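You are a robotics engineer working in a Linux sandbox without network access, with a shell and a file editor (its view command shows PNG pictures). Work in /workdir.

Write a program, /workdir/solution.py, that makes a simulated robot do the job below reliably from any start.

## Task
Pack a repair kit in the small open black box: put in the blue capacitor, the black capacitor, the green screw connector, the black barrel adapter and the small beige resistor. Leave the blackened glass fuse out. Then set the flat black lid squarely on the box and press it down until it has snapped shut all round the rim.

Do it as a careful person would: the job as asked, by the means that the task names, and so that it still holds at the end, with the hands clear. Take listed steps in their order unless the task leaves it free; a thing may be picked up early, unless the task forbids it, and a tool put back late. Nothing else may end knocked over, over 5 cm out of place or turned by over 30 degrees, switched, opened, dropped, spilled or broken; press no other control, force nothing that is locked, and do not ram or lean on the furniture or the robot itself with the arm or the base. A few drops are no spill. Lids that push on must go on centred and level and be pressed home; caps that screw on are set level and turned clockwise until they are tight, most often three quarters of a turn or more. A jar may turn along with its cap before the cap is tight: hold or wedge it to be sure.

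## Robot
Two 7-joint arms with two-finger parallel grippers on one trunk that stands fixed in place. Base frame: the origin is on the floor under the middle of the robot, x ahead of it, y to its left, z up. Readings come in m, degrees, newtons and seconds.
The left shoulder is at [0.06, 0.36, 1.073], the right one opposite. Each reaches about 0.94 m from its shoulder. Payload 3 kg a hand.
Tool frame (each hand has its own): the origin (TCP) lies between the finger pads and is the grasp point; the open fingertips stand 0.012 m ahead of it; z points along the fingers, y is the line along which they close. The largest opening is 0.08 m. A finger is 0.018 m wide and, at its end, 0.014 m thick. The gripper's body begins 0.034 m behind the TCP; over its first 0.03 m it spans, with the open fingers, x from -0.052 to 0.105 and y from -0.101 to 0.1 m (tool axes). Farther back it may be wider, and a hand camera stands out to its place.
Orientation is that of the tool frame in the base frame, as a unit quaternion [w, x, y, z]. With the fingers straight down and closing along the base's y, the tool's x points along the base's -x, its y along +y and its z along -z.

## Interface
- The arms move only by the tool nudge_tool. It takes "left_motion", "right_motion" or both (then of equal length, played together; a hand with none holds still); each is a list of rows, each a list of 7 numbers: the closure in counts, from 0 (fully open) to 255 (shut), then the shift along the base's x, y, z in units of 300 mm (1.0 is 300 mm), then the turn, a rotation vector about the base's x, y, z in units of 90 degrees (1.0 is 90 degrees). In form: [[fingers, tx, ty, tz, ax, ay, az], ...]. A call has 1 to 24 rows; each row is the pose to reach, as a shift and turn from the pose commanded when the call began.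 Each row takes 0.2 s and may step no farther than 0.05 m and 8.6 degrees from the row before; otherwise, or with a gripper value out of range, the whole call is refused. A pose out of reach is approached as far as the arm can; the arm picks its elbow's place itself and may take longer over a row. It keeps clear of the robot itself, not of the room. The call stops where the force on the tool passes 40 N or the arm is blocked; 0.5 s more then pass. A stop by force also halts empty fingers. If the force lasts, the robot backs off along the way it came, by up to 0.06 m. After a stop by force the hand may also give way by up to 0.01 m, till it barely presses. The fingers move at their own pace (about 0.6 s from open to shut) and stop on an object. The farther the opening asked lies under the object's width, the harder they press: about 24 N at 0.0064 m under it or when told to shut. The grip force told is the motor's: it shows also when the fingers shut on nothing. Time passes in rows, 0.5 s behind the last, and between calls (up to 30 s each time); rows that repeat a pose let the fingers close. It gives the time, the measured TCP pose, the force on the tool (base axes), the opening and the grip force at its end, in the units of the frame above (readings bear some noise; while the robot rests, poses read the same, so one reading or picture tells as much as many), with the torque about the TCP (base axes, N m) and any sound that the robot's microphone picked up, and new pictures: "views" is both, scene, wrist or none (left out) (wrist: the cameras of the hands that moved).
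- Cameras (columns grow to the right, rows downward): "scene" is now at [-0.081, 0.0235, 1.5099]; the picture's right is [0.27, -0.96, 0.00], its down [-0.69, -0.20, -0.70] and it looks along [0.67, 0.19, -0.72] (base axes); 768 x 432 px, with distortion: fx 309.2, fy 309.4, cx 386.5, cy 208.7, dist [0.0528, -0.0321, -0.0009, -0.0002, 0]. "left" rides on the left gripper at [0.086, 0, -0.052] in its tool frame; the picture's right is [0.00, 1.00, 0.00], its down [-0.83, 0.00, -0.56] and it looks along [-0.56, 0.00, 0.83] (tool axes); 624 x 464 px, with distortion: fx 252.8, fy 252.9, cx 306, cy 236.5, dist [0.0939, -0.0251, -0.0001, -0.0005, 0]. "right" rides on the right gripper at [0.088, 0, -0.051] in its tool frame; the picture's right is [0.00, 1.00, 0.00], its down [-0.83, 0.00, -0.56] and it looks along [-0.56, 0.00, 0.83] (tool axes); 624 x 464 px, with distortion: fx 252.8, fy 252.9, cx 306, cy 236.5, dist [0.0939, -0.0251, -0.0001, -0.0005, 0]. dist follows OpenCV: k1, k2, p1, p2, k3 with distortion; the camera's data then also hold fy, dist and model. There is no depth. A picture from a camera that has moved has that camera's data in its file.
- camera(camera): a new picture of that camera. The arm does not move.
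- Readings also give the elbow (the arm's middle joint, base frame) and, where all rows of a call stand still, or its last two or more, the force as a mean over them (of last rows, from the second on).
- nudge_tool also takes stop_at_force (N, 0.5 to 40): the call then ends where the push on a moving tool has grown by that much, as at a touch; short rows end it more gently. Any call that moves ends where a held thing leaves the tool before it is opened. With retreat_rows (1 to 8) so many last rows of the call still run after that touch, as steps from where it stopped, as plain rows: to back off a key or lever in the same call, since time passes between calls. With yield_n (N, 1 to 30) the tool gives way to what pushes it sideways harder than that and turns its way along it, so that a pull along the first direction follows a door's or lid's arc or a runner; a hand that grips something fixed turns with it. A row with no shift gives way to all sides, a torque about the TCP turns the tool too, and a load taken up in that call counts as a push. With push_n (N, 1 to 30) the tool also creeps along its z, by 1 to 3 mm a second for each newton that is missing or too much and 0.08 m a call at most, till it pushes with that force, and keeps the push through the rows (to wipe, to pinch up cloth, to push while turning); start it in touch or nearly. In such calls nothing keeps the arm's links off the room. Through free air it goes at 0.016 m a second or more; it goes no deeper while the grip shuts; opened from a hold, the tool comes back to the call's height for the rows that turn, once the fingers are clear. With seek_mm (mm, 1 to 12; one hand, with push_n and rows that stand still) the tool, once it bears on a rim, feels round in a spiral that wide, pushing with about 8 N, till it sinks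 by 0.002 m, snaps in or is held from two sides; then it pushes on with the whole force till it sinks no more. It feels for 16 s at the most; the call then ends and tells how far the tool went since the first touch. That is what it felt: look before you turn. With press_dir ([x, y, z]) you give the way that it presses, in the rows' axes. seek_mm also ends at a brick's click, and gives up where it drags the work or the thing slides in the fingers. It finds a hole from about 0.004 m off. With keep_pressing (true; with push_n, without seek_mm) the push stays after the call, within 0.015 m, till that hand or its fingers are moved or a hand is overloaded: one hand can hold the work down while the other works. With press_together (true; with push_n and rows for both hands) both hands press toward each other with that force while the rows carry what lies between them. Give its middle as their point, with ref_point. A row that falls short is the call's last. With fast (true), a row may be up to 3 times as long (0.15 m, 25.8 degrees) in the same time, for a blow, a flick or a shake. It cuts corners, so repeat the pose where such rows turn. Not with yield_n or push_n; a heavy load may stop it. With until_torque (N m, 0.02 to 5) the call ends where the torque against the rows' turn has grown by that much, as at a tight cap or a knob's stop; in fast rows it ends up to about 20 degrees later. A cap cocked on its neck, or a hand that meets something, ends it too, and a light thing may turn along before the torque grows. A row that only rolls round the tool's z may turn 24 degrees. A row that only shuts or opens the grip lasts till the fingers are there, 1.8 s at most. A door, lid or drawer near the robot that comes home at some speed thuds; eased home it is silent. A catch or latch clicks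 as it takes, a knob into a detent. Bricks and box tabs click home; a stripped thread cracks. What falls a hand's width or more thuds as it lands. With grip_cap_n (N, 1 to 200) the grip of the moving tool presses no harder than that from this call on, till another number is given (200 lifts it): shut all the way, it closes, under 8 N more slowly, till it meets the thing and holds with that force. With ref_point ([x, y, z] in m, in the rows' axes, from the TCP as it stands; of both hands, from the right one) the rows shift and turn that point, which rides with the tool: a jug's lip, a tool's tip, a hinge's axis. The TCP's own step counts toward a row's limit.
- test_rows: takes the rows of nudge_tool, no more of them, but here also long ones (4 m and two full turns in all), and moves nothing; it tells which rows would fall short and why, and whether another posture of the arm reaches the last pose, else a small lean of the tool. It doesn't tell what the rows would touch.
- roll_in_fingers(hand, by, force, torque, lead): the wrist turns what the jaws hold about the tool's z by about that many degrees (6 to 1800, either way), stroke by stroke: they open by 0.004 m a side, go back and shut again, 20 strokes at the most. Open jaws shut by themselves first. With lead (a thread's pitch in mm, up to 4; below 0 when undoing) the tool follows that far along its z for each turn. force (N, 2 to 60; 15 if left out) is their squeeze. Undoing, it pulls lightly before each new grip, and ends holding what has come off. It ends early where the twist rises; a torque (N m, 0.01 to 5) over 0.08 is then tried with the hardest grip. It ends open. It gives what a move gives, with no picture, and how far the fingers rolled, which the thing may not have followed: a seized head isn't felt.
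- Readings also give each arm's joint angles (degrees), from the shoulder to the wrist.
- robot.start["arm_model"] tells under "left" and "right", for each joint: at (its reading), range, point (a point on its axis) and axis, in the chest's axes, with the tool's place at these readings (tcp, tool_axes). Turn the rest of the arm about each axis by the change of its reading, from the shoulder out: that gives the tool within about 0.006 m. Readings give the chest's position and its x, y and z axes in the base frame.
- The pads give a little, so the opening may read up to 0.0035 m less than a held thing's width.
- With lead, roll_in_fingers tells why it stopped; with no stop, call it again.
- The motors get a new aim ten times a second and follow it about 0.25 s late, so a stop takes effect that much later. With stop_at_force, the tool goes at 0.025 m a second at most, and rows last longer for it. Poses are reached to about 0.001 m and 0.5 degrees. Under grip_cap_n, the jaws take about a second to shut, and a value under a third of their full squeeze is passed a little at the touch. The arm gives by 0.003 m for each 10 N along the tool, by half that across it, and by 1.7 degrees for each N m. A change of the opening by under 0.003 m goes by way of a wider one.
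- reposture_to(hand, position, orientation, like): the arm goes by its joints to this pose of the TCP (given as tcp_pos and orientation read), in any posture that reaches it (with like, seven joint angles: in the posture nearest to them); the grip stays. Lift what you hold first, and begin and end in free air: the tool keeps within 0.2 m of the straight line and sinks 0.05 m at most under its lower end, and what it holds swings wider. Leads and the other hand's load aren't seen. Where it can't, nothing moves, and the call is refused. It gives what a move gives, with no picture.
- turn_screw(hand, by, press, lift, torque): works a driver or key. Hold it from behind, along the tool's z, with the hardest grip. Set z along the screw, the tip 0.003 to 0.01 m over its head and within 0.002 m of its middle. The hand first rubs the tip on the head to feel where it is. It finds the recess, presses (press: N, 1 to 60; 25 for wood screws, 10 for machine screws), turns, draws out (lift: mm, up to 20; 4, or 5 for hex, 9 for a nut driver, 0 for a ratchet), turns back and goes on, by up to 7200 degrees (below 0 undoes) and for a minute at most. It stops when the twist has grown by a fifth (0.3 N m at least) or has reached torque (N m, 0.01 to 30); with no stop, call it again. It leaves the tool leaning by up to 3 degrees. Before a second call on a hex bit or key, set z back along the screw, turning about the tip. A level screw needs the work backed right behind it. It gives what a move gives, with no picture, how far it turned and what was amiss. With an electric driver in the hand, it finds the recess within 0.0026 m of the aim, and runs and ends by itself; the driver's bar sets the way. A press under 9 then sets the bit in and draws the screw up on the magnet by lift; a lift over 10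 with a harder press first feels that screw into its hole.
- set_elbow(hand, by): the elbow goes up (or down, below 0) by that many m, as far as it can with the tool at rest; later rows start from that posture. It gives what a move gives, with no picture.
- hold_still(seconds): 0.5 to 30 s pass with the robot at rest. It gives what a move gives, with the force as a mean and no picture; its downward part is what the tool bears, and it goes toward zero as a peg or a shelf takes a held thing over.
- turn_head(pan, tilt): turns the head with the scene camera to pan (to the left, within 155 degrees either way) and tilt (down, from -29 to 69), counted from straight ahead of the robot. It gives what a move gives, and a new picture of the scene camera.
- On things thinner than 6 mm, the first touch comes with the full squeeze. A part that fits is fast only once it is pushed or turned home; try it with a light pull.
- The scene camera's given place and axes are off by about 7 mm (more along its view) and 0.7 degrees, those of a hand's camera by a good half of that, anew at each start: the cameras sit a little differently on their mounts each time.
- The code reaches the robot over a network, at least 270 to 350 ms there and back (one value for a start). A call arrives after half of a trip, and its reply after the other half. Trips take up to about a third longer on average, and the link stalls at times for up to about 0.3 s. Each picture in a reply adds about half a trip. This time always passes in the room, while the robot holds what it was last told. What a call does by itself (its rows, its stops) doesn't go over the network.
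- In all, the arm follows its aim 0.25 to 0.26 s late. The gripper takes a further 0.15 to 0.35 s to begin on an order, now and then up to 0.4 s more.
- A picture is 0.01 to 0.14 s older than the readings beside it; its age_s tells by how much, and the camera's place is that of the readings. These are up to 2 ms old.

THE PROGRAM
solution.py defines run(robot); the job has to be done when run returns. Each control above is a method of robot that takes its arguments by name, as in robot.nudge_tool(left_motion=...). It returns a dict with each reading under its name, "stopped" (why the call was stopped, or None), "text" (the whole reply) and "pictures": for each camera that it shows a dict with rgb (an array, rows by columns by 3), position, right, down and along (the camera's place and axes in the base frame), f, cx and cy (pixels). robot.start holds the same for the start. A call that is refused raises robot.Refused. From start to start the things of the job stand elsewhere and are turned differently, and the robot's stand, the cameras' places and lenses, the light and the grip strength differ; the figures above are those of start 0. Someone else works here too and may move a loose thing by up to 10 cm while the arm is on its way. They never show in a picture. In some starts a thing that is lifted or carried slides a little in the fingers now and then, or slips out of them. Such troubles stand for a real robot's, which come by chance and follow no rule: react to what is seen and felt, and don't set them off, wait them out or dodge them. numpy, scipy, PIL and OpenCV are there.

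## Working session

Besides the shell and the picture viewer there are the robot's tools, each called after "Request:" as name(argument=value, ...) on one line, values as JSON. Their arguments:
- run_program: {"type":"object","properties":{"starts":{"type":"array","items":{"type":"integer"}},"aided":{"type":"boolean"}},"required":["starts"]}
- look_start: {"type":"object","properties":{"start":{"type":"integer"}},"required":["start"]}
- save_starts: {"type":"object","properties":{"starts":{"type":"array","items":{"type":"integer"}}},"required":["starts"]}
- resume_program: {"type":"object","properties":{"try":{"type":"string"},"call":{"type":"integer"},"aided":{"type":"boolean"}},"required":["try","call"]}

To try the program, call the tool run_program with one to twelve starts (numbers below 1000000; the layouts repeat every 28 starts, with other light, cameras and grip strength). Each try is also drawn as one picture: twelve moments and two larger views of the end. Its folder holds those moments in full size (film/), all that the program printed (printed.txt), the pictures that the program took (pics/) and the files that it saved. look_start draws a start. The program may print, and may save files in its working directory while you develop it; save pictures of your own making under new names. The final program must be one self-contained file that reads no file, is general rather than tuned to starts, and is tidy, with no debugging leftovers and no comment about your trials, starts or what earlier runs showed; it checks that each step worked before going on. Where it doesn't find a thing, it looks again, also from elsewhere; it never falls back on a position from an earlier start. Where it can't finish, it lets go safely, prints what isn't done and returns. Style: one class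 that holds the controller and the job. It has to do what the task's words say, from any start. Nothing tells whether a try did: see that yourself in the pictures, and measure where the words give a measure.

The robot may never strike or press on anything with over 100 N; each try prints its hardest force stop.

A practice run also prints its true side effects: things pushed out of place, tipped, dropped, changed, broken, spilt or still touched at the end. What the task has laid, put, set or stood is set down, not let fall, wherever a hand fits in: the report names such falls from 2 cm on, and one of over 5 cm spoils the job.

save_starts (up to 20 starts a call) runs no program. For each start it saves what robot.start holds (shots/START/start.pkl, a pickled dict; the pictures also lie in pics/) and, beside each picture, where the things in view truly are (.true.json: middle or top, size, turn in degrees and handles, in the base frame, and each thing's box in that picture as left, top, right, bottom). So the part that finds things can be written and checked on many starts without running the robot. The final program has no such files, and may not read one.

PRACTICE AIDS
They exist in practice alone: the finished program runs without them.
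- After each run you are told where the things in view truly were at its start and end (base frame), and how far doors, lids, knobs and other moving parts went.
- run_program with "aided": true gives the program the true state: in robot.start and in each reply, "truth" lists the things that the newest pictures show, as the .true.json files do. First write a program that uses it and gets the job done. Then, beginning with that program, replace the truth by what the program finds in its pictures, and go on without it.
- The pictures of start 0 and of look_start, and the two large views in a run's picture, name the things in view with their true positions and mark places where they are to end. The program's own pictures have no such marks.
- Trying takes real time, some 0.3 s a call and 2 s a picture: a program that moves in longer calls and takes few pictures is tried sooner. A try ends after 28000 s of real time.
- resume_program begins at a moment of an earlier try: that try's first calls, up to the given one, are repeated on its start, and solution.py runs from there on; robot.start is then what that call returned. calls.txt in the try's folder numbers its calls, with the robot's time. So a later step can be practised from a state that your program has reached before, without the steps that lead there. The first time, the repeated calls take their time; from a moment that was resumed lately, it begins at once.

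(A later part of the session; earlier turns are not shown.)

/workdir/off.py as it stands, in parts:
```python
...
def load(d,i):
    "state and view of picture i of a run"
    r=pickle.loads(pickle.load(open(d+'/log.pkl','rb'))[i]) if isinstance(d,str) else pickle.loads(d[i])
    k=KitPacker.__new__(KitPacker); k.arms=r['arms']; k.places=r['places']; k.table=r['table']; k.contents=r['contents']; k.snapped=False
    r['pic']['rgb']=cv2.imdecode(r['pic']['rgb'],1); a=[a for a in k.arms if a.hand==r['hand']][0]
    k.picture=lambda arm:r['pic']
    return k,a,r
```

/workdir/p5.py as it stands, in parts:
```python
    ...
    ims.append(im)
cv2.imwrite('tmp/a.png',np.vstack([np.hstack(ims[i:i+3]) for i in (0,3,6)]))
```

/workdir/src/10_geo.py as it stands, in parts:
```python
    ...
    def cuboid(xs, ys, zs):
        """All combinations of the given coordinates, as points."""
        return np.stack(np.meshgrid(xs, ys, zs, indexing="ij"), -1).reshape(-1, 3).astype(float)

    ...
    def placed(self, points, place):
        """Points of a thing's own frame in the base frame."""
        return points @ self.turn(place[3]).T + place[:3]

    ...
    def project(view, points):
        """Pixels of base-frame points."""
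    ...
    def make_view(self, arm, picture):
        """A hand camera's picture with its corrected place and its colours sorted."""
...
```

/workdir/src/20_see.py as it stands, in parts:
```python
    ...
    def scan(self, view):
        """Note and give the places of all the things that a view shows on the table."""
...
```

View /workdir/runs/015_start4/film.png

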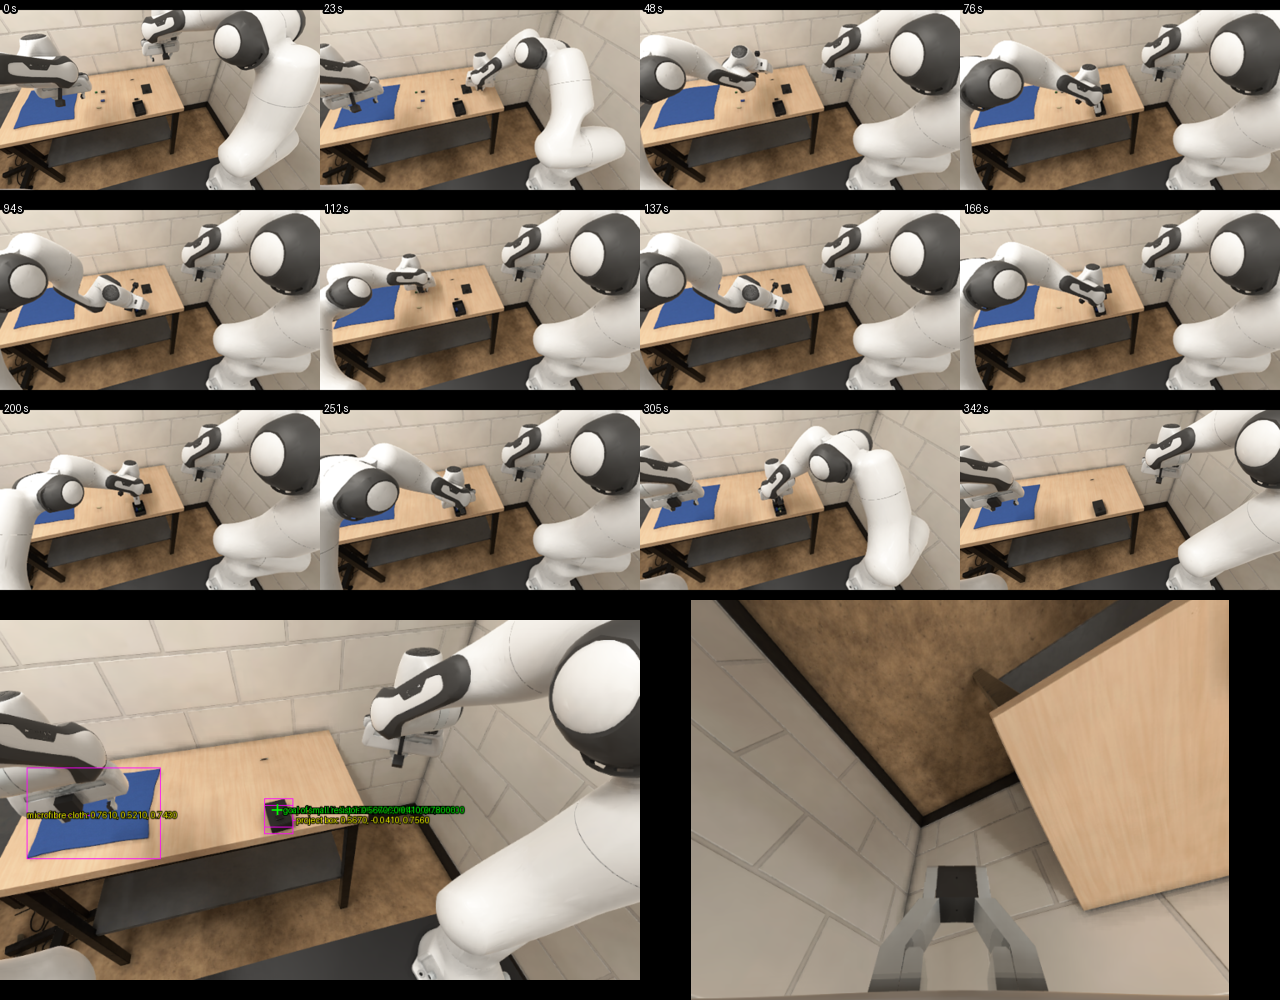

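```bash
cd /workdir && cat runs/015_start1/trace.txt | sed -E 's/stopped in row/row/; s/ (fuse|lid|barre):[^ ]*//g' | cut -c1-170 | sed -n '6,100p'; ls -la runs/015_start1 runs/015_start4
```

```text
27   scan 2 box:e1.1,-0.0,-0.1 blue :e0.3,-0.2,0.0 black:e0.7,-0.9,0.0
46 calib left True [3.8012, -1.9925, -0.6192]
46   scan 4 box:e2.3,-1.1,-0.2 blue :e1.3,-0.5,0.0 screw:e-0.3,0.2,-6.0 resis:e0.5,-1.3,-3.0 black:e1.9,-1.6,0.0
46   scan 4 box:e1.9,-0.6,-0.3 blue :e1.0,-0.4,0.0 black:e1.5,-1.6,0.0
49   scan 5 box:e1.5,-1.0,-0.2 black:e0.6,0.3,0.0
49 grasp box left [0.8619, 0.142, 0.772, 187.8311, 24.0, 0.0] skew 0 open 0.018 w 0.0025
52   scan 6 box:e1.4,-1.8,-0.3
62 took box 0.0025 [0.0521, -0.5426, -0.3]
72   call [] row 9 (left hand): the force  3 [0.7081, 0.0649, 0.7717, -172.4676, 23.6899, 0.1746] [0.6, 0.1, 0.9] 0.0026
72 release left box [0.7081, 0.0649, 0.7717, -172.4676, 23.6899, 0.1746]
77   scan 7 box:e1.1,-1.6,0.4 resis:e1.0,-0.8,0.0 black:e1.5,-1.3,0.0
80   scan 8 box:e1.3,-1.7,0.5 blue :e1.0,-0.7,0.0 resis:e0.7,-1.3,3.0 black:e1.9,-1.6,0.0
80 grasp blue capacitor left [0.701, 0.1363, 0.7558, 180.0, 0.0, 0.0] skew 0 open 0.036 w 0.025
84   scan 9 box:e1.5,-3.5,0.3 blue :e0.7,-1.0,0.0 black:e1.8,-1.9,0.0
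95 took blue capacitor 0.0245 [0.6025, 0.27, -0.05]
95 slot [-4.0, 20.0, 19.7488, 90.0] 0
100   scan 10 box:e0.5,-1.5,0.2
108   call [] row 7 (left hand): the force  3 [0.6938, 0.009, 0.7605, -172.89, -0.1002, -0.2359] [0.1, 0.5, -0.5] 0.0242
108 release left blue capacitor [0.6938, 0.009, 0.7605, -172.89, -0.1002, -0.2359]
115   scan 11 box:e1.5,-1.6,0.5 resis:e-0.1,0.1,0.0 black:e1.7,-1.5,0.0
118   scan 12 black:e1.3,-1.8,0.0
118 grasp black capacitor left [0.7913, 0.1362, 0.7558, 204.0, 0.0, 0.0] skew 24 open 0.0401 w 0.025
122   scan 13 black:e0.7,-1.9,0.0
131 RECOVER
131 release right None [0.5008, -0.3794, 0.9792, 147.3697, 0.1421, 0.0778]
132 release left None [0.7914, 0.136, 0.7551, -155.9865, 0.2242, 0.0477]
138   scan 14 box:e1.3,-2.1,0.5 resis:e1.2,-1.3,0.0 black:e1.6,-0.5,-1.0
142   scan 15 black:e1.4,-1.1,-1.0
142 grasp black capacitor left [0.7914, 0.1349, 0.7558, 204.0, 0.0, 0.0] skew 24 open 0.0401 w 0.025
147   scan 16 black:e0.7,-1.0,-1.0
156 took black capacitor 0.0276 [-0.3888, 0.0368, 0.25]
156 slot [-4.0, -20.0, 20.0926, 90.0] 0
161   scan 17 box:e-0.1,-1.9,0.3
171   call [] row 7 (left hand): the force  3 [0.7334, 0.0141, 0.7597, -173.119, 0.2288, 0.0138] [-0.4, 0.9, -0.6] 0.0276
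171 release left black capacitor [0.7334, 0.0141, 0.7597, -173.119, 0.2288, 0.0138]
178   scan 18 box:e1.6,-1.8,0.4 resis:e0.9,-1.1,0.0
182   scan 19 screw:e1.2,-1.4,3.0 resis:e2.3,-3.4,0.0
182 grasp screw connector left [0.5502, 0.2486, 0.7535, 165.0, 0.0, 0.0] skew 0 open 0.021 w 0.01
186   scan 20 screw:e0.9,-1.2,3.0
196 took screw connector 0.0091 [-1.0028, 0.3772, 0.0]
196 slot [-4.0, 2.0, 17.545, 90.0] 0
198 RECOVER
198 release right None [0.5007, -0.3795, 0.9794, 147.3697, 0.1421, 0.0778]
200   call [] row 1 (left hand): the held t None [0.5007, -0.3795, 0.9794, 147.3697, 0.1421, 0.0778] [0.0, 0.3, -0.1] 0.0199
200 RECOVER
200 release right None [0.5007, -0.3795, 0.9794, 147.3697, 0.1421, 0.0778]
200 release left screw connector [0.5497, 0.2485, 0.7973, -195.174, -0.2424, -0.0833]
205   scan 21 box:e1.5,-1.8,0.4 resis:e-0.1,-0.4,0.0
209   scan 22 screw:e1.6,-0.9,0.0 resis:e2.0,-2.7,0.0
209 grasp screw connector left [0.5506, 0.2481, 0.7535, 165.0, 0.0, 0.0] skew 0 open 0.021 w 0.01
214   scan 23 screw:e1.1,-1.1,0.0
224 took screw connector 0.0091 [0.391, 0.7896, -0.5]
224 slot [-4.0, 0.0, 17.053, 90.0] 0
231   scan 24 box:e0.2,-1.7,0.3
236   call [] row 11 (left hand): the force 4 [0.7153, 0.0114, 0.7718, -172.8903, -0.0142, 0.2288] [-0.5, 0.6, 0.4] 0.0091
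236 slot [-12.0, 0.0, 17.053, 90.0] 0
240   scan 25 box:e-0.6,-1.6,0.3
246   call [] row 11 (left hand): the force 4 [0.7162, 0.003, 0.772, -172.7754, 0.2143, 0.2432] [-0.4, -0.4, -0.2] 0.0091
246 slot [4.0, 0.0, 17.053, 90.0] 0
249   scan 26 box:e-0.5,-1.9,0.4
252   call [] row 11 (left hand): the force 4 [0.7152, 0.0197, 0.7715, -172.3178, 0.3276, 0.2516] [-0.7, 0.6, 0.6] 0.0091
252 RECOVER
252 release right None [0.5007, -0.3795, 0.9794, 147.3697, 0.1421, 0.0778]
265   call [] row 6 (left hand): the force  3 [0.5501, 0.2479, 0.7548, -195.0606, -0.2273, 0.03] [1.2, 1.0, -0.2] 0.0091
265 release left screw connector [0.5501, 0.2479, 0.7548, -195.0606, -0.2273, 0.03]
269 release left None [0.5499, 0.2481, 0.796, -195.1739, 0.0605, 0.4545]
274   scan 27 box:e0.8,-0.8,0.4 resis:e-0.2,0.0,0.0
278   scan 28 screw:e1.6,-1.5,0.0 resis:e2.3,-3.1,0.0
278 grasp screw connector left [0.5496, 0.2475, 0.7535, 165.0, 0.0, 0.0] skew 0 open 0.021 w 0.01
284   scan 29 screw:e1.1,-1.8,0.0
295 took screw connector 0.0096 [0.12, 0.7026, -0.3]
295 slot [-4.0, 0.0, 17.2266, 90.0] 0
302   scan 30 box:e-0.4,-0.9,0.2
307   call [] row 11 (left hand): the force 4 [0.7153, 0.0117, 0.7717, -173.0046, 0.014, -0.2288] [0.2, 0.6, 0.4] 0.0096
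307 slot [-12.0, 0.0, 17.2266, 90.0] 0
311   scan 31 box:e-0.1,-1.4,0.3
318   call [] row 11 (left hand): the force 4 [0.7176, 0.0029, 0.7729, -172.6614, 0.107, 0.1217] [-1.1, -1.0, 0.0] 0.0096
318 slot [4.0, 0.0, 17.2266, 90.0] 0
321   scan 32 box:e-0.2,-1.4,0.5
326   call [] row 11 (left hand): the force 4 [0.716, 0.0177, 0.7718, -172.6614, 0.107, 0.1217] [-0.7, -0.1, 0.9] 0.0096
326 RECOVER
326 release right None [0.5005, -0.3796, 0.9794, 147.3697, 0.1421, 0.0778]
338   call [] row 6 (left hand): the force  3 [0.5497, 0.2473, 0.7546, -195.0605, 0.0, 0.0] [0.2, 0.5, -0.3] 0.0096
338 release left screw connector [0.5497, 0.2473, 0.7546, -195.0605, 0.0, 0.0]
342 release left None [0.5495, 0.2481, 0.7962, -195.0605, 0.0, 0.0]
347   scan 33 box:e1.3,-0.8,-0.5 resis:e1.2,-0.5,0.0
350   scan 34 box:e1.7,0.6,-0.4
350 grasp barrel adapter left [0.6609, -0.0843, 0.7544, 270.0, 0.0, 0.0] skew 0 open 0.0237 w 0.0127
356   scan 35 box:e2.9,0.6,-0.5
365 took barrel adapter 0.012 [-0.1373, -0.2191, -1.65]
365 slot [22.0, 0.0, 16.7177, 180.0] 0
370   scan 36 box:e1.6,-1.8,-0.6 resis:e0.1,0.2,0.0
378   call [] row 7 (left hand): the force  3 [0.7149, 0.0365, 0.7566, -82.7814, -0.0554, -0.4096] [-0.4, -0.2, 0.1] 0.012
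378 release left barrel adapter [0.7149, 0.0365, 0.7566, -82.7814, -0.0554, -0.4096]
386   scan 37 box:e1.0,-1.6,0.1 resis:e1.0,-0.5,0.0
runs/015_start1:
total 25328
drwxr-xr-x  4 agent agent     4096 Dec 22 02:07 .
drwxr-xr-x 52 agent agent     4096 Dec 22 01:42 ..
-rw-r--r--  1 agent agent     9670 Jan  1  1970 calls.txt
drwxr-xr-x  2 agent agent     4096 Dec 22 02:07 film
-rw-r--r--  1 agent agent  1421689 Jan  1  1970 film.png
-rw-r--r--  1 agent agent 24401619 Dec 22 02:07 log.pkl
drwxr-xr-x  2 agent agent     4096 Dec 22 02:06 pics
-rw-r--r--  1 agent agent      876 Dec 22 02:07 printed.txt
-rw-r--r--  1 agent agent    57229 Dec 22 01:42 solution.py
-rw-r--r--  1 agent agent    15694 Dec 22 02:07 trace.txt

runs/015_start4:
total 10764
drwxr-xr-x  4 agent agent    4096 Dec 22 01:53 .
drwxr-xr-x 52 agent agent    4096 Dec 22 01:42 ..
-rw-r--r--  1 agent agent    3451 Jan  1  1970 calls.txt
drwxr-xr-x  2 agent agent    4096 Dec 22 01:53 film
-rw-r--r--  1 agent agent 1387811 Jan  1  1970 film.png
-rw-r--r--  1 agent agent 9541281 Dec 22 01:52 log.pkl
drwxr-xr-x  2 agent agent    4096 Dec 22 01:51 pics
-rw-r--r--  1 agent agent      64 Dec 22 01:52 printed.txt
-rw-r--r--  1 agent agent   57229 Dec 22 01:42 solution.py
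-rw-r--r--  1 agent agent    4906 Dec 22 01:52 trace.txt
```

```bash
cd /workdir && cat > crop.py <<'EOF'
from off import *
# crop.py run thing half_mm idx... : rectified crops round a thing
d,name,half=sys.argv[1],sys.argv[2],float(sys.argv[3])/1000; L=pickle.load(open(d+'/log.pkl','rb')); ims=[]
for i in sys.argv[4:]:
    k,a,r=load(L,int(i)); v=k.make_view(a,r['pic']); k.scan(v); p=k.places[name]
    s=np.linspace(-half,half,300); g=k.placed(k.cuboid(-s,-s,[0.008]),p*[1,1,1,0] if name!='box' else p)
    px=k.project(v,g).reshape(300,300,2).astype(np.float32)
    im=cv2.remap(r['pic']['rgb'][...,::-1],px[...,0],px[...,1],cv2.INTER_CUBIC); im=(255*(im/255.)**0.6).astype(np.uint8)
    cv2.putText(im,i,(2,14),0,0.5,(0,255,255)); ims.append(im)
while len(ims)%5: ims.append(0*im)
cv2.imwrite('tmp/a.png',np.vstack([np.hstack(ims[i:i+5]) for i in range(0,len(ims),5)]))
EOF
timeout 200 python3 crop.py runs/015_start4 box 70 9 13 17 21 25; mv tmp/a.png tmp/b.png; timeout 200 python3 crop.py runs/015_start1 box 70 11 18 21 33 37; python3 -c "
import cv2,numpy as np
cv2.imwrite('/workdir/tmp/a.png',np.vstack([cv2.imread('/workdir/tmp/b.png'),cv2.imread('/workdir/tmp/a.png')]))"
```

```text
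(no output)
```

View /workdir/tmp/a.png

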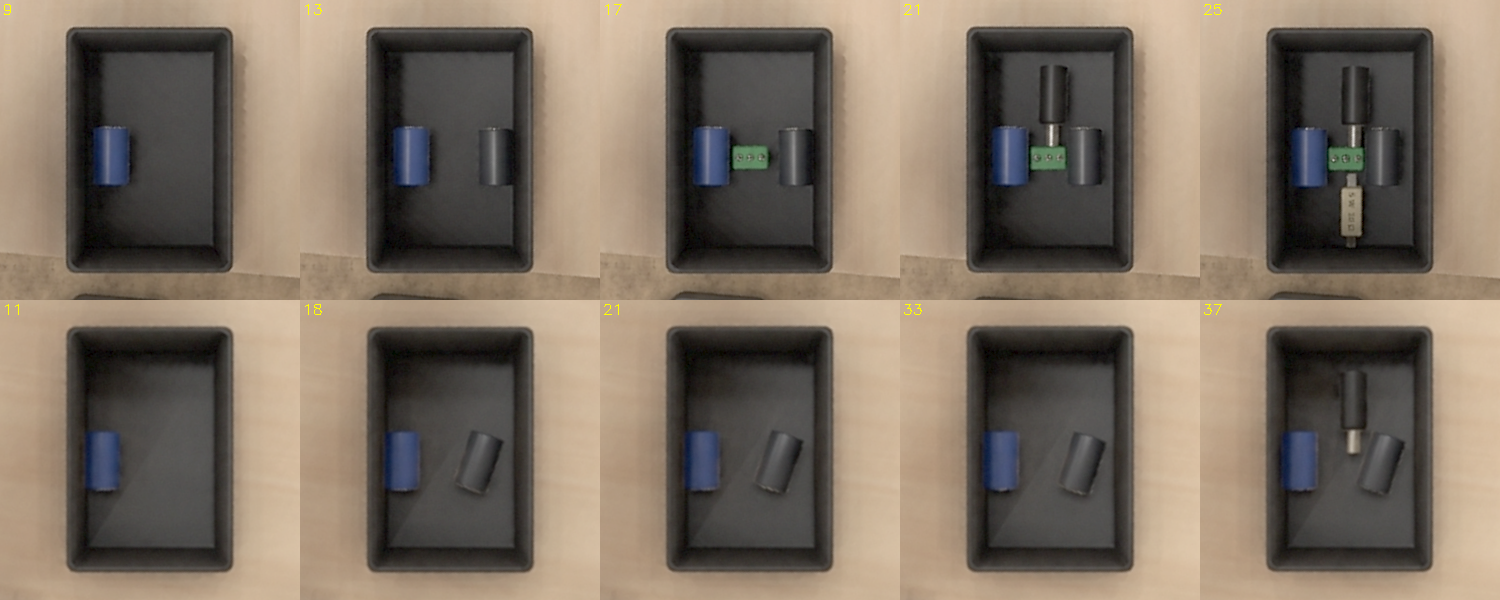

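```bash
cd /workdir; cat mk.sh; cat src/00_head.py src/10_geo.py src/20_see.py
```

```text
#!/bin/bash
cd /workdir; cat src/*.py > solution.py
[ "$1" = dev ] && cat dev.py >> solution.py
python3 -m py_compile solution.py && wc -l solution.py
"""Pack the repair kit into the project box and snap the lid shut."""

from itertools import product
from types import SimpleNamespace as Record

import cv2
import numpy as np
from scipy import ndimage
from scipy.optimize import linear_sum_assignment
from scipy.spatial.transform import Rotation


class KitPacker:
    """Finds the things with the hand cameras, packs the box and closes it.

    Lengths are in metres and angles in degrees. A pose is [x, y, z, yaw, pitch, roll]; at zero
    angles the fingers point down and the camera is on the robot's side. A thing's place is
    [x, y, z, yaw], where z is its underside and its own x runs along its length.
    A step that fails raises RuntimeError; what is held is then put back and the step begun anew.
    """

    # The parts in the order of packing, each with the spot in the box (x, y, yaw) that suits it.
    PARTS = {"blue capacitor": (-0.004, 0.02, 0), "black capacitor": (-0.004, -0.02, 0),
             "screw connector": (-0.005, 0.0, 90), "barrel adapter": (0.022, 0.0, 0),
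             "resistor": (-0.028, 0.0, 0)}
    # size: length, width and height of the body; span: the length that leads or a tip may take.
    SHAPES = {
        "blue capacitor": Record(colour="blue", size=(0.025, 0.0155, 0.0155), span=0.025, round=True),
        "black capacitor": Record(colour="black", size=(0.025, 0.0155, 0.0155), span=0.025, round=True),
        "screw connector": Record(colour="green", size=(0.016, 0.010, 0.011), span=0.016, round=False),
        "barrel adapter": Record(colour="black", size=(0.026, 0.0127, 0.0127), span=0.046, round=True),
        "resistor": Record(colour="beige", size=(0.022, 0.009, 0.009), span=0.034, round=False),
        "fuse": Record(colour="black", size=(0.024, 0.006, 0.006), span=0.034, round=True),
        "box": Record(colour=None, size=(0.0994, 0.0674, 0.033), span=0.100, round=False),
        "lid": Record(colour=None, size=(0.0994, 0.0674, 0.0042), span=0.100, round=False),
    }
    WALL, FLOOR = 0.0025, 0.004
    KNOB = Record(x=-0.025, size=(0.018, 0.023), top=0.009)

    UP = np.array([0.0, 0.0, 1.0])
    RISE = np.array([0.0, 0.0, 1.0, 0.0, 0.0, 0.0])
    FINGERS_DOWN = np.diag([-1.0, 1.0, -1.0])
    OPEN, TIP = 0.08, 0.012
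    # Corners of a pad as its camera sees them: tool axes, y counted from the pad's face.
    PAD = np.array([[9, 9.5, 9], [9, -1.1, 8.8], [-4, 0.5, 11.5], [-9, 0.8, 10.5], [-9, 0.7, -0.6],
                    [-9, 0.5, -5.9], [-9, 8.6, -6.3], [9, 9.7, -5.6]]) / 1000
    # Tool z and the finger's thickness there.
    FINGER = ((0.012, 0.014), (0.003, 0.0152), (-0.006, 0.0165), (-0.011, 0.0185),
              (-0.016, 0.0213), (-0.025, 0.025), (-0.034, 0.029))
    # The work space begins this far ahead; the box and the lid are used within this range of a shoulder.
    NEAREST, RANGE = 0.47, 0.768
    # Camera places for searching: x, y to the hand's own side, and height over the table.
    VIEWPOINTS = ((0.72, 0.14, 0.33), (0.80, 0.03, 0.27), (0.58, 0.03, 0.3), (0.60, 0.28, 0.3),
                  (0.88, 0.25, 0.3))
    ATTEMPTS, TIME_ALLOWED = 4, 1200

    def __init__(self, robot):
        self.robot, start = robot, robot.start
        self.clock, self.deadline = start["clock"], start["clock"] + self.TIME_ALLOWED
        self.table = None
        self.places = {}    # where each thing was last seen on the table
        self.contents = {}  # places of the packed parts, in the box's frame
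        self.snapped = False
        self.arms = []
        for hand, side in (("right", -1), ("left", 1)):
            joint = np.dot(start["arm_model"][hand]["point"][0], start["chest axes"])
            self.arms.append(Record(hand=hand, side=side, shoulder=start["chest position"] + joint,
                                    closure=0, load=None, parked=False))
        self.note(start)
        for arm in self.arms:
            picture, tool = start["pictures"][arm.hand], self.tool_axes(arm.pose)
            arm.axes = arm.given_axes = tool.T @ self.camera_axes(picture)
            arm.eye = arm.given_eye = (picture["position"] - arm.pose[:3]) @ tool

    # ------------------------------------------------------------------ geometry

    @staticmethod
    def turn(yaw, pitch=0.0, roll=0.0):
        """Rotation matrix from degrees about z, then the new y, then the new x."""
        angles = np.stack(np.broadcast_arrays(yaw, pitch, roll), axis=-1)
        return Rotation.from_euler("ZYX", angles, degrees=True).as_matrix()

    @staticmethod
    def wrap(angle, period=360):
        """The equivalent angle nearest to zero."""
        return (angle + period / 2) % period - period / 2

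    @staticmethod
    def apart(a, b):
        """Level distance between points, places or poses."""
        return np.linalg.norm(a[..., :2] - b[..., :2], axis=-1)

    @staticmethod
    def cuboid(xs, ys, zs):
        """All combinations of the given coordinates, as points."""
        return np.stack(np.meshgrid(xs, ys, zs, indexing="ij"), -1).reshape(-1, 3).astype(float)

    def tool_axes(self, pose):
        """The tool's axes at one pose or many, as the columns of a rotation matrix."""
        return self.turn(*pose[..., 3:].T) @ self.FINGERS_DOWN

    def pose_of(self, position, tool):
        """The pose with this position and these tool axes."""
        return np.r_[position, Rotation.from_matrix(tool @ self.FINGERS_DOWN).as_euler("ZYX", degrees=True)]

    def placed(self, points, place):
        """Points of a thing's own frame in the base frame."""
        return points @ self.turn(place[3]).T + place[:3]

    def body(self, name):
        """Points that span a thing's body, in its own frame."""
        shape = self.SHAPES[name]
        length, width, height = shape.size
        if not shape.round:
            return self.cuboid((-length / 2, length / 2), (-width / 2, width / 2), (0, height))
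        return np.array([[x, np.cos(a) * width / 2, (1 + np.sin(a)) * height / 2]
                         for x in (-length / 2, length / 2) for a in np.radians(range(0, 360, 30))])

    def bulk(self, name):
        """Points all through the room that a thing may take, in its own frame."""
        shape = self.SHAPES[name]
        xs, ys = (np.linspace(-size / 2, size / 2, 2 + int(size / 0.007))
                  for size in (shape.span, shape.size[1]))
        return self.cuboid(xs, ys, (0, shape.size[2]))

    def fingers(self, opening):
        """Points all through each of the two fingers, in the tool frame."""
        one = np.vstack([self.cuboid(np.linspace(-0.009, 0.009, 4),
                                     opening / 2 + np.linspace(0, thickness, 4), [z])
                         for z, thickness in self.FINGER])
        return np.array([one, one * [1, -1, 1]])

    def clearance(self, points, places, but=None):
        """How far a set of points, or each of many sets, keeps from the things at some places."""
        least = np.full(points.shape[:-2], 0.1)
        for name in places.keys() - {but}:
            shape, place = self.SHAPES[name], places[name]
            own = np.abs((points - place[:3]) @ self.turn(place[3]))
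            beyond = own - [shape.span / 2, shape.size[1] / 2, shape.size[2]]
            least = np.minimum(least, beyond.max(-1).min(-1))
        return least

    def strain(self, arm, pose):
        """How far a pose lies beyond an arm's reach, and beyond the range that its wrist turns."""
        x, y, z = np.einsum("...i,...ij->j...", arm.shoulder - pose[..., :3], self.tool_axes(pose))
        stretch = np.hypot(np.hypot(x, y) - 0.088, z + 0.207) - 0.7194
        return stretch, np.abs(self.wrap(np.degrees(np.arctan2(y, x)) + 45 * arm.side)) - 150

    @staticmethod
    def bearing(arm, point):
        """The direction from an arm's shoulder to a point."""
        x, y = point[:2] - arm.shoulder[:2]
        return np.degrees(np.arctan2(y, x))

    def wound(self, arm, pose):
        """The same pose with its yaw counted within the range that the wrist turns."""
        middle = self.bearing(arm, pose) - 45 * arm.side
        return np.r_[pose[:3], middle + self.wrap(pose[3] - middle), pose[4:]]

    # ------------------------------------------------------------------ pictures

    @staticmethod
    def camera_axes(picture):
        """A picture's right, down and viewing direction as a rotation matrix."""
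        axes = np.array([picture["right"], picture["down"], picture["along"]]).T
        return Rotation.from_matrix(axes).as_matrix()

    @staticmethod
    def project(view, points):
        """Pixels of base-frame points."""
        q = (points - view.eye) @ view.axes
        n = q[..., :2] / np.maximum(q[..., 2:], 1e-3)
        k1, k2, p1, p2, k3 = view.dist
        r2 = np.minimum((n * n).sum(-1, keepdims=True), 2.6)
        n = (n * (1 + r2 * (k1 + r2 * (k2 + r2 * k3)) + 2 * (n @ [p2, p1])[..., None])
             + r2 * [p2, p1])
        return n * view.lens.diagonal()[:2] + view.lens[:2, 2]

    @staticmethod
    def unproject(view, pixels, z):
        """Points at height z that the pixels show."""
        flat = np.asarray(pixels, float).reshape(-1, 1, 2)
        n = cv2.undistortPoints(flat, view.lens, view.dist)[:, 0]
        rays = np.c_[n, np.ones(len(n))] @ view.axes.T
        return view.eye + rays * ((z - view.eye[2]) / np.minimum(rays[:, 2:], -1e-3))

    @staticmethod
    def sample(image, pixels, outside=0.0):
        """Values of a picture at fractional pixels."""
        return ndimage.map_coordinates(image.astype(np.float32, copy=False),
                                       np.moveaxis(pixels[..., ::-1], -1, 0), order=1, cval=outside)

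    @staticmethod
    def outline(view, points, spacing, phase=0.5):
        """Points along the outline of a convex body as a view sees it, and their directions."""
        q = (points - view.eye) @ view.axes
        flat = q[:, :2] / np.maximum(q[:, 2:], 1e-3)
        ring = points[cv2.convexHull(flat.astype(np.float32), returnPoints=False)[:, 0]]
        spots, ways = [], []
        for a, b in zip(ring, np.roll(ring, -1, 0)):
            length = np.linalg.norm(b - a)
            count = max(1, round(length / spacing))
            spots.append(a + np.outer((np.arange(count) + phase) / count, b - a))
            ways.append(np.tile((b - a) / length, (count, 1)))
        return np.vstack(spots), np.vstack(ways)

    def silhouette(self, view, points, grow=0):
        """Mask of the pixels that a convex body covers, grown by some pixels."""
        mask = np.zeros(view.grey.shape, np.uint8)
        if ((points - view.eye) @ view.axes[:, 2]).min() > 0.005:
            ring = self.project(view, self.outline(view, points, 0.004, 0.0)[0])
            ring = np.round(np.clip(ring, -2000, 2000) * 16).astype(np.int32)
            cv2.fillPoly(mask, [ring], 1, shift=4)
            if grow:
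                cv2.polylines(mask, [ring], True, 1, 2 * grow, shift=4)
        return mask > 0

    def make_view(self, arm, picture):
        """A hand camera's picture with its corrected place and its colours sorted."""
        tool = self.camera_axes(picture) @ arm.given_axes.T
        tcp = picture["position"] - tool @ arm.given_eye
        colours = cv2.GaussianBlur(picture["rgb"].astype(np.float32), (0, 0), 0.7)
        view = Record(tool=tool, tcp=tcp, eye=tcp + tool @ arm.eye, axes=tool @ arm.axes,
                      dist=np.array(picture["dist"]), grey=colours.mean(2),
                      lens=np.array([[picture["f"], 0, picture["cx"]],
                                     [0, picture["fy"], picture["cy"]], [0, 0, 1]]))
        view.hidden = np.ones(view.grey.shape, bool)
        view.hidden[2:int(picture["cy"] + 0.77 * picture["fy"]), 2:-2] = False
        for finger in self.fingers(arm.width - 0.002):
            view.hidden |= self.silhouette(view, finger * [1.2, 1, 1] @ tool.T + tcp, 4)
        self.sort_colours(view, colours)
        return view

    @staticmethod
    def sort_colours(view, colours):
        """Mark the wood, and the colours of the things as they differ from the wood."""
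        slopes = np.diff(np.log(cv2.GaussianBlur(colours, (0, 0), 0.7) + 8), axis=2)
        warm = (slopes.max(2) < -0.04) & ~view.hidden
        if warm.mean() < 0.02:
            raise RuntimeError("the table is not in view")
        view.bright = np.percentile(view.grey[warm], 70)
        usual = np.median(slopes[warm & (view.grey > 0.55 * view.bright)], axis=0)
        tint = slopes[..., 0] - slopes[..., 1] * usual[0] / usual[1]
        view.wood = (warm & (view.grey > 0.4 * view.bright) & (np.abs(tint) < 0.05)
                     & (np.abs(slopes.sum(2) / usual.sum() - 1) < 0.5))
        weight = view.wood + np.float32(1e-3)
        light = (cv2.blur(weight * np.where(view.wood, view.grey, view.bright), (61, 61))
                 / cv2.blur(weight, (61, 61)))
        red, green, blue = np.moveaxis(colours, 2, 0) / light
        view.masks = {"blue": (blue - red > 0.05) & (blue > 1.25 * green),
                      "green": (green - red > 0.02) & (tint > 0.15)}
        plain = ~ndimage.binary_dilation(view.masks["blue"] | view.masks["green"], iterations=3)
        view.masks["beige"] = (tint > 0.055) & (green > 0.35) & plain
        view.masks["black"] = (view.grey < 0.45 * light) & plain
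        view.contrast = {"blue": -red, "green": 3 * (green - red * np.exp(usual[0])),
                         "beige": 6 * tint, "black": -view.grey / light}

    def edges(self, view, points, reach, spacing, above):
        """Look across a dark body's expected outline, above some height, for its edge.

        Gives the outline points that are in plain view, their outward directions in the
        picture, the edge pixels, and which of those are true edges.
        """
        spots, ways = self.outline(view, points, spacing)
        at = self.project(view, spots)
        along = self.project(view, spots + 1e-4 * ways) - at
        out = along[:, ::-1] * [1, -1] / (np.linalg.norm(along, axis=1, keepdims=True) + 1e-12)
        clear = (self.sample(view.hidden, np.array([at, at + 3 * out]), 1.0).sum(0) == 0) & (spots[:, 2] > above)
        spots, at, out = spots[clear], at[clear], out[clear]
        steps = np.arange(-reach - 2.5, reach + 2.6, 0.5)
        line = self.sample(view.grey, at[:, None] + steps[:, None] * out[:, None], np.nan)
        rise = np.nan_to_num(line[:, 6:-4] - line[:, 4:-6])
        leaves_dark = line[:, :-10] < 0.6 * line[:, 10:]
        peak = np.argmax(rise * leaves_dark, 1).clip(1, rise.shape[1] - 2)
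        rows = np.arange(len(at))
        a, b, c = rise[rows, peak - 1], rise[rows, peak], rise[rows, peak + 1]
        shift = steps[peak + 5] + 0.25 * np.clip((a - c) / np.minimum(a - 2 * b + c, -1e-6), -2, 2)
        found = at + shift[:, None] * out
        true = (leaves_dark[rows, peak] & (line[rows, peak + 10] > 0.33 * view.bright)
                & (self.sample(view.hidden, found, 1.0) == 0))
        return spots, out, found, true

    def align(self, view, bodies, pivot, freedom, reaches, spacing=0.002, above=0.0):
        """Move dark convex bodies as one until their outlines lie on the edges seen.

        freedom: how far the shift (m) and the turn about the pivot (rad) may be expected to go.
        reaches: how many pixels to search in each round. Gives the turn, the shift and, for
        each visible outline point, whether it lies on an edge.
        """
        def moved(points, x):
            return (points - pivot) @ Rotation.from_rotvec(x[3:]).as_matrix().T + pivot + x[:3]

        freedom = np.maximum(freedom, 1e-7)
        x = np.zeros(6)
        for reach in reaches:
            seen = [self.edges(view, moved(body, x), reach, spacing, above) for body in bodies]
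            spots, out, found, true = (np.concatenate(column) for column in zip(*seen))
            spots = (spots - pivot - x[:3]) @ Rotation.from_rotvec(x[3:]).as_matrix() + pivot
            gap, *nudged = (((self.project(view, moved(spots, x + nudge)) - found) * out).sum(1)
                            for nudge in 1e-6 * np.eye(7, 6, -1))
            slope = (np.array(nudged) - gap).T * 1e6 * freedom
            step = np.zeros(6)
            for _ in range(8):
                weight = 2 * true / (1 + ((gap + slope @ step) / (0.25 * reach)) ** 2)
                step = -np.linalg.solve(slope.T * weight @ slope + np.eye(6),
                                        slope.T * weight @ gap + x / freedom)
            x = x + step * freedom
        hits = true & (np.abs(gap + slope @ step) < 1.3)
        return Rotation.from_rotvec(x[3:]).as_matrix(), x[:3], hits

    # ------------------------------------------------------------------ recognising

    def calibrate(self, arm, views):
        """Correct a camera's mount from where it sees the open pads; tell whether that worked."""
        view = Record(**vars(views[-1]))
        view.grey = np.max([v.grey for v in views], axis=0)
        view.hidden = np.zeros_like(view.hidden)
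        pad = self.PAD + [0, arm.width / 2, 0]
        pads = [pad * [1, side, 1] @ view.tool.T + view.tcp for side in (1, -1)]
        turn, shift, hits = self.align(view, pads, view.eye, [0.005] * 3 + [0.004] * 3,
                                       (24, 16, 10, 6, 3, 2, 2), 0.0005)
        if hits.mean() < 0.75:
            return False
        arm.eye = (view.eye - shift @ turn - view.tcp) @ view.tool
        arm.axes = view.tool.T @ turn.T @ view.axes
        return True

    def estimate_table(self, views):
        """The height at which two views of the table agree best."""
        middle = np.mean([v.eye + 0.45 * v.axes[:, 2] for v in views], axis=0)
        span = np.arange(-0.2, 0.2, 0.004)
        grid = self.cuboid(middle[0] + span, middle[1] + span, [0])
        logs = [np.log(v.grey + 20) for v in views]
        details = [np.where(v.hidden, 0, cv2.GaussianBlur(log, (0, 0), 2.5) - cv2.blur(log, (31, 31)))
                   for v, log in zip(views, logs)]

        def agreement(z):
            a, b = (self.sample(d, self.project(v, grid + z * self.UP)) for v, d in zip(views, details))
            return a @ b / (np.linalg.norm(a) * np.linalg.norm(b) + 1e-6)

        return max(min(v.tcp[2] for v in views) - np.arange(0.08, 0.45, 0.003), key=agreement)

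    def bare(self, view, name, place):
        """The share of bare wood where a view should show a thing."""
        shown = self.silhouette(view, self.placed(self.body(name), place))
        shown = ndimage.binary_erosion(shown, iterations=2) & ~view.hidden
        return view.wood[shown].sum() / max(shown.sum(), 1)

    def fit_slab(self, view, name, place, least):
        """Fit the box or the lid to the edges near a place: the place, and the share that fits.

        At least this share of the outline counts as due. The foot of the box is lost in shadow.
        """
        corners = self.placed(self.body(name), place)
        above = place[2] + (0.012 if name == "box" else -0.01)
        turn, shift, hits = self.align(view, [corners], corners.mean(0), [0.01, 0.01, 0.0003, 0, 0, 0.1],
                                       (16, 8, 4, 2), above=above)
        fitted = place + [*shift[:2], 0, np.degrees(np.arctan2(turn[1, 0], turn[0, 0]))]
        due = max(len(hits), least * (self.outline(view, corners, 0.002)[0][:, 2] > above).sum())
        return fitted, hits.sum() / due * (self.bare(view, name, fitted) < 0.04)

    def find_slab(self, view, name):
        """The best match for the box or the lid on the table: its place, and the share that fits."""
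        if name in self.places:
            place, share = self.fit_slab(view, name, self.places[name], 0.35)
            if share > 0.72:
                return place, share
        length, width, height = self.SHAPES[name].size
        cell, radius = 0.004, 1.3 * (view.eye[2] - self.table)
        span = np.arange(-radius, radius, cell)
        grid = self.cuboid(view.eye[0] + span, view.eye[1] + span, [self.table + 0.8 * height])
        signs = np.where(view.hidden, 0, view.masks["black"] * 1.0 - view.wood)
        plan = self.sample(signs, self.project(view, grid)).reshape(len(span), -1)
        patch = self.cuboid(*[np.arange(-18, 19) * cell] * 2, [0])
        yaws, scores = np.arange(0, 180, 6), []
        for yaw in yaws:
            beyond = (np.abs(patch @ self.turn(yaw))[:, :2] - [length / 2, width / 2]).max(1)
            kernel = np.select([beyond < 0, beyond < 0.009], [1.0, -1.0]).reshape(37, 37)
            scores.append(cv2.filter2D(plan, -1, kernel / np.abs(kernel).sum(),
                                       borderType=cv2.BORDER_CONSTANT).ravel())
        best, turned = np.max(scores, 0), yaws[np.argmax(scores, 0)]
        fits = [(None, 0.0)]
        for _ in range(3):
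            k = best.argmax()
            if best[k] > 0.4:
                fits.append(self.fit_slab(view, name, np.r_[grid[k, :2], self.table, turned[k]], 0.85))
            best[self.apart(grid, grid[k]) < 0.06] = 0
        return max(fits, key=lambda fit: fit[1])

    def fit_part(self, view, name, pixel, unknown):
        """Match a small thing's outline to the edges round a pixel: its place, and how well it fits."""
        shape, cell, half = self.SHAPES[name], 0.00033, 110
        level = self.table + shape.size[2] / 2
        spot = self.unproject(view, pixel, level)[0]
        span = np.arange(-half, half + 1) * cell
        pixels = self.project(view, self.cuboid(spot[0] + span, spot[1] + span, [level]))
        plan = self.sample(view.contrast[shape.colour], pixels)
        plan[self.sample(unknown, pixels, 1.0) > 0] = np.nan
        yaws, ways = np.arange(0, 180, 3), self.turn(np.arange(0, 360, 7.5))[:, :2, 0]
        rays = self.body(name) @ self.turn(yaws).transpose(0, 2, 1) + [*spot[:2], self.table] - view.eye
        shown = (view.eye + rays * (level - view.eye[2]) / rays[..., 2:] - spot)[..., :2]
        radii = ((shown @ ways.T).max(1)[..., None] / np.maximum(ways @ ways.T, 1e-3)).min(1)
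        blur = 1.3 * np.linalg.norm(spot - view.eye) / view.lens[0, 0]
        offsets = self.cuboid(*[range(-12, 13, 2)] * 2, [0])[:, :2]

        def values(radii):
            cells = np.clip(np.round(radii[..., None] * ways / cell), 12 - half, half - 12) + half
            return plan[np.int32(cells @ [len(span), 1] + (offsets @ [len(span), 1])[:, None, None])]

        full = max(np.nanpercentile(plan, 98) - np.nanmedian(plan), 0.4)
        steps = (values(radii - blur) - values(radii + blur)) / full
        scores = np.nan_to_num(np.sqrt(steps.clip(0, 1)), nan=0.35).mean(2)
        offset, yaw = np.unravel_index(scores.argmax(), scores.shape)
        return np.r_[spot[:2] + offsets[offset] * cell, self.table, yaws[yaw]], scores.max()

    def blobs(self, view, colour, covered):
        """Middle pixels of the patches of a colour that may be small things lying on the table."""
        mask = ndimage.binary_opening(ndimage.binary_closing(view.masks[colour]) & ~covered)
        _, labels, stats, middles = cv2.connectedComponentsWithStats(mask.astype(np.uint8))
        middles = np.nan_to_num(middles)
        spots = self.unproject(view, middles, self.table)
        depths = (spots - view.eye) @ view.axes[:, 2]
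        areas = stats[:, cv2.CC_STAT_AREA] * (depths / view.lens[0, 0]) ** 2
        rings = self.project(view, spots[:, None] + 0.028 * self.turn(np.arange(0, 360, 15))[:, :, 0])
        foreign = ~(view.wood | view.masks["blue"] | view.hidden | covered)
        likely = ((areas > 4e-5) & (areas < 1.2e-3) & (self.sample(foreign, rings).mean(1) < 0.45)
                  & (self.apart(spots, view.eye) < 1.3 * (view.eye[2] - self.table))
                  & (spots[:, 0] > self.NEAREST))
        likely[labels[ndimage.binary_dilation(view.hidden)]] = False
        return middles[likely][:8]

    def scan(self, view):
        """Note and give the places of all the things that a view shows on the table."""
        found, covered = {}, np.zeros_like(view.hidden)

        def fits_in(name, place):
            return self.clearance(place[None, :3], found) > self.SHAPES[name].size[1] / 3

        def accept(name, place):
            if name in self.places:
                place[3] = self.places[name][3] + self.wrap(place[3] - self.places[name][3], 180)
            found[name] = place
            covered[self.silhouette(view, self.placed(self.body(name), place), 2)] = True

        held = [arm.load.name for arm in self.arms if arm.load]
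        slabs = {name: self.find_slab(view, name) for name in ("box", "lid") if name not in held}
        for name, (place, share) in sorted(slabs.items(), key=lambda slab: -slab[1][1]):
            if share > 0.68 and fits_in(name, place):
                accept(name, place)
        for colour in view.masks:
            names = [name for name, shape in self.SHAPES.items() if shape.colour == colour]
            fits = [[self.fit_part(view, name, pixel, view.hidden | covered) for name in names]
                    for pixel in self.blobs(view, colour, covered)]
            gains = np.reshape([max(score - 0.45, 0) ** 2 * fits_in(name, place) for row in fits
                                for name, (place, score) in zip(names, row)], (-1, len(names)))
            for row, k in zip(*linear_sum_assignment(gains, maximize=True)):
                if gains[row, k] > gains[row].max() / 2 and names[k] not in held:
                    accept(names[k], fits[row][k][0])
        self.places.update(found)
        return found

    def orient_lid(self, view):
        """Turn the lid's own frame so that its knob lies where the view shows it."""
        length, width = self.KNOB.size
        area = self.cuboid(self.KNOB.x + np.linspace(-0.65, 0.65, 40) * length,
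                           np.linspace(-0.65, 0.65, 40) * width, [0.7 * self.KNOB.top])
        relief = ndimage.gaussian_gradient_magnitude(view.grey, 1.2)

        def roughness(place):
            return self.sample(relief, self.project(view, self.placed(area, place))).mean()

        self.places["lid"] = max(self.places["lid"], self.places["lid"] + [0, 0, 0, 180], key=roughness)
```

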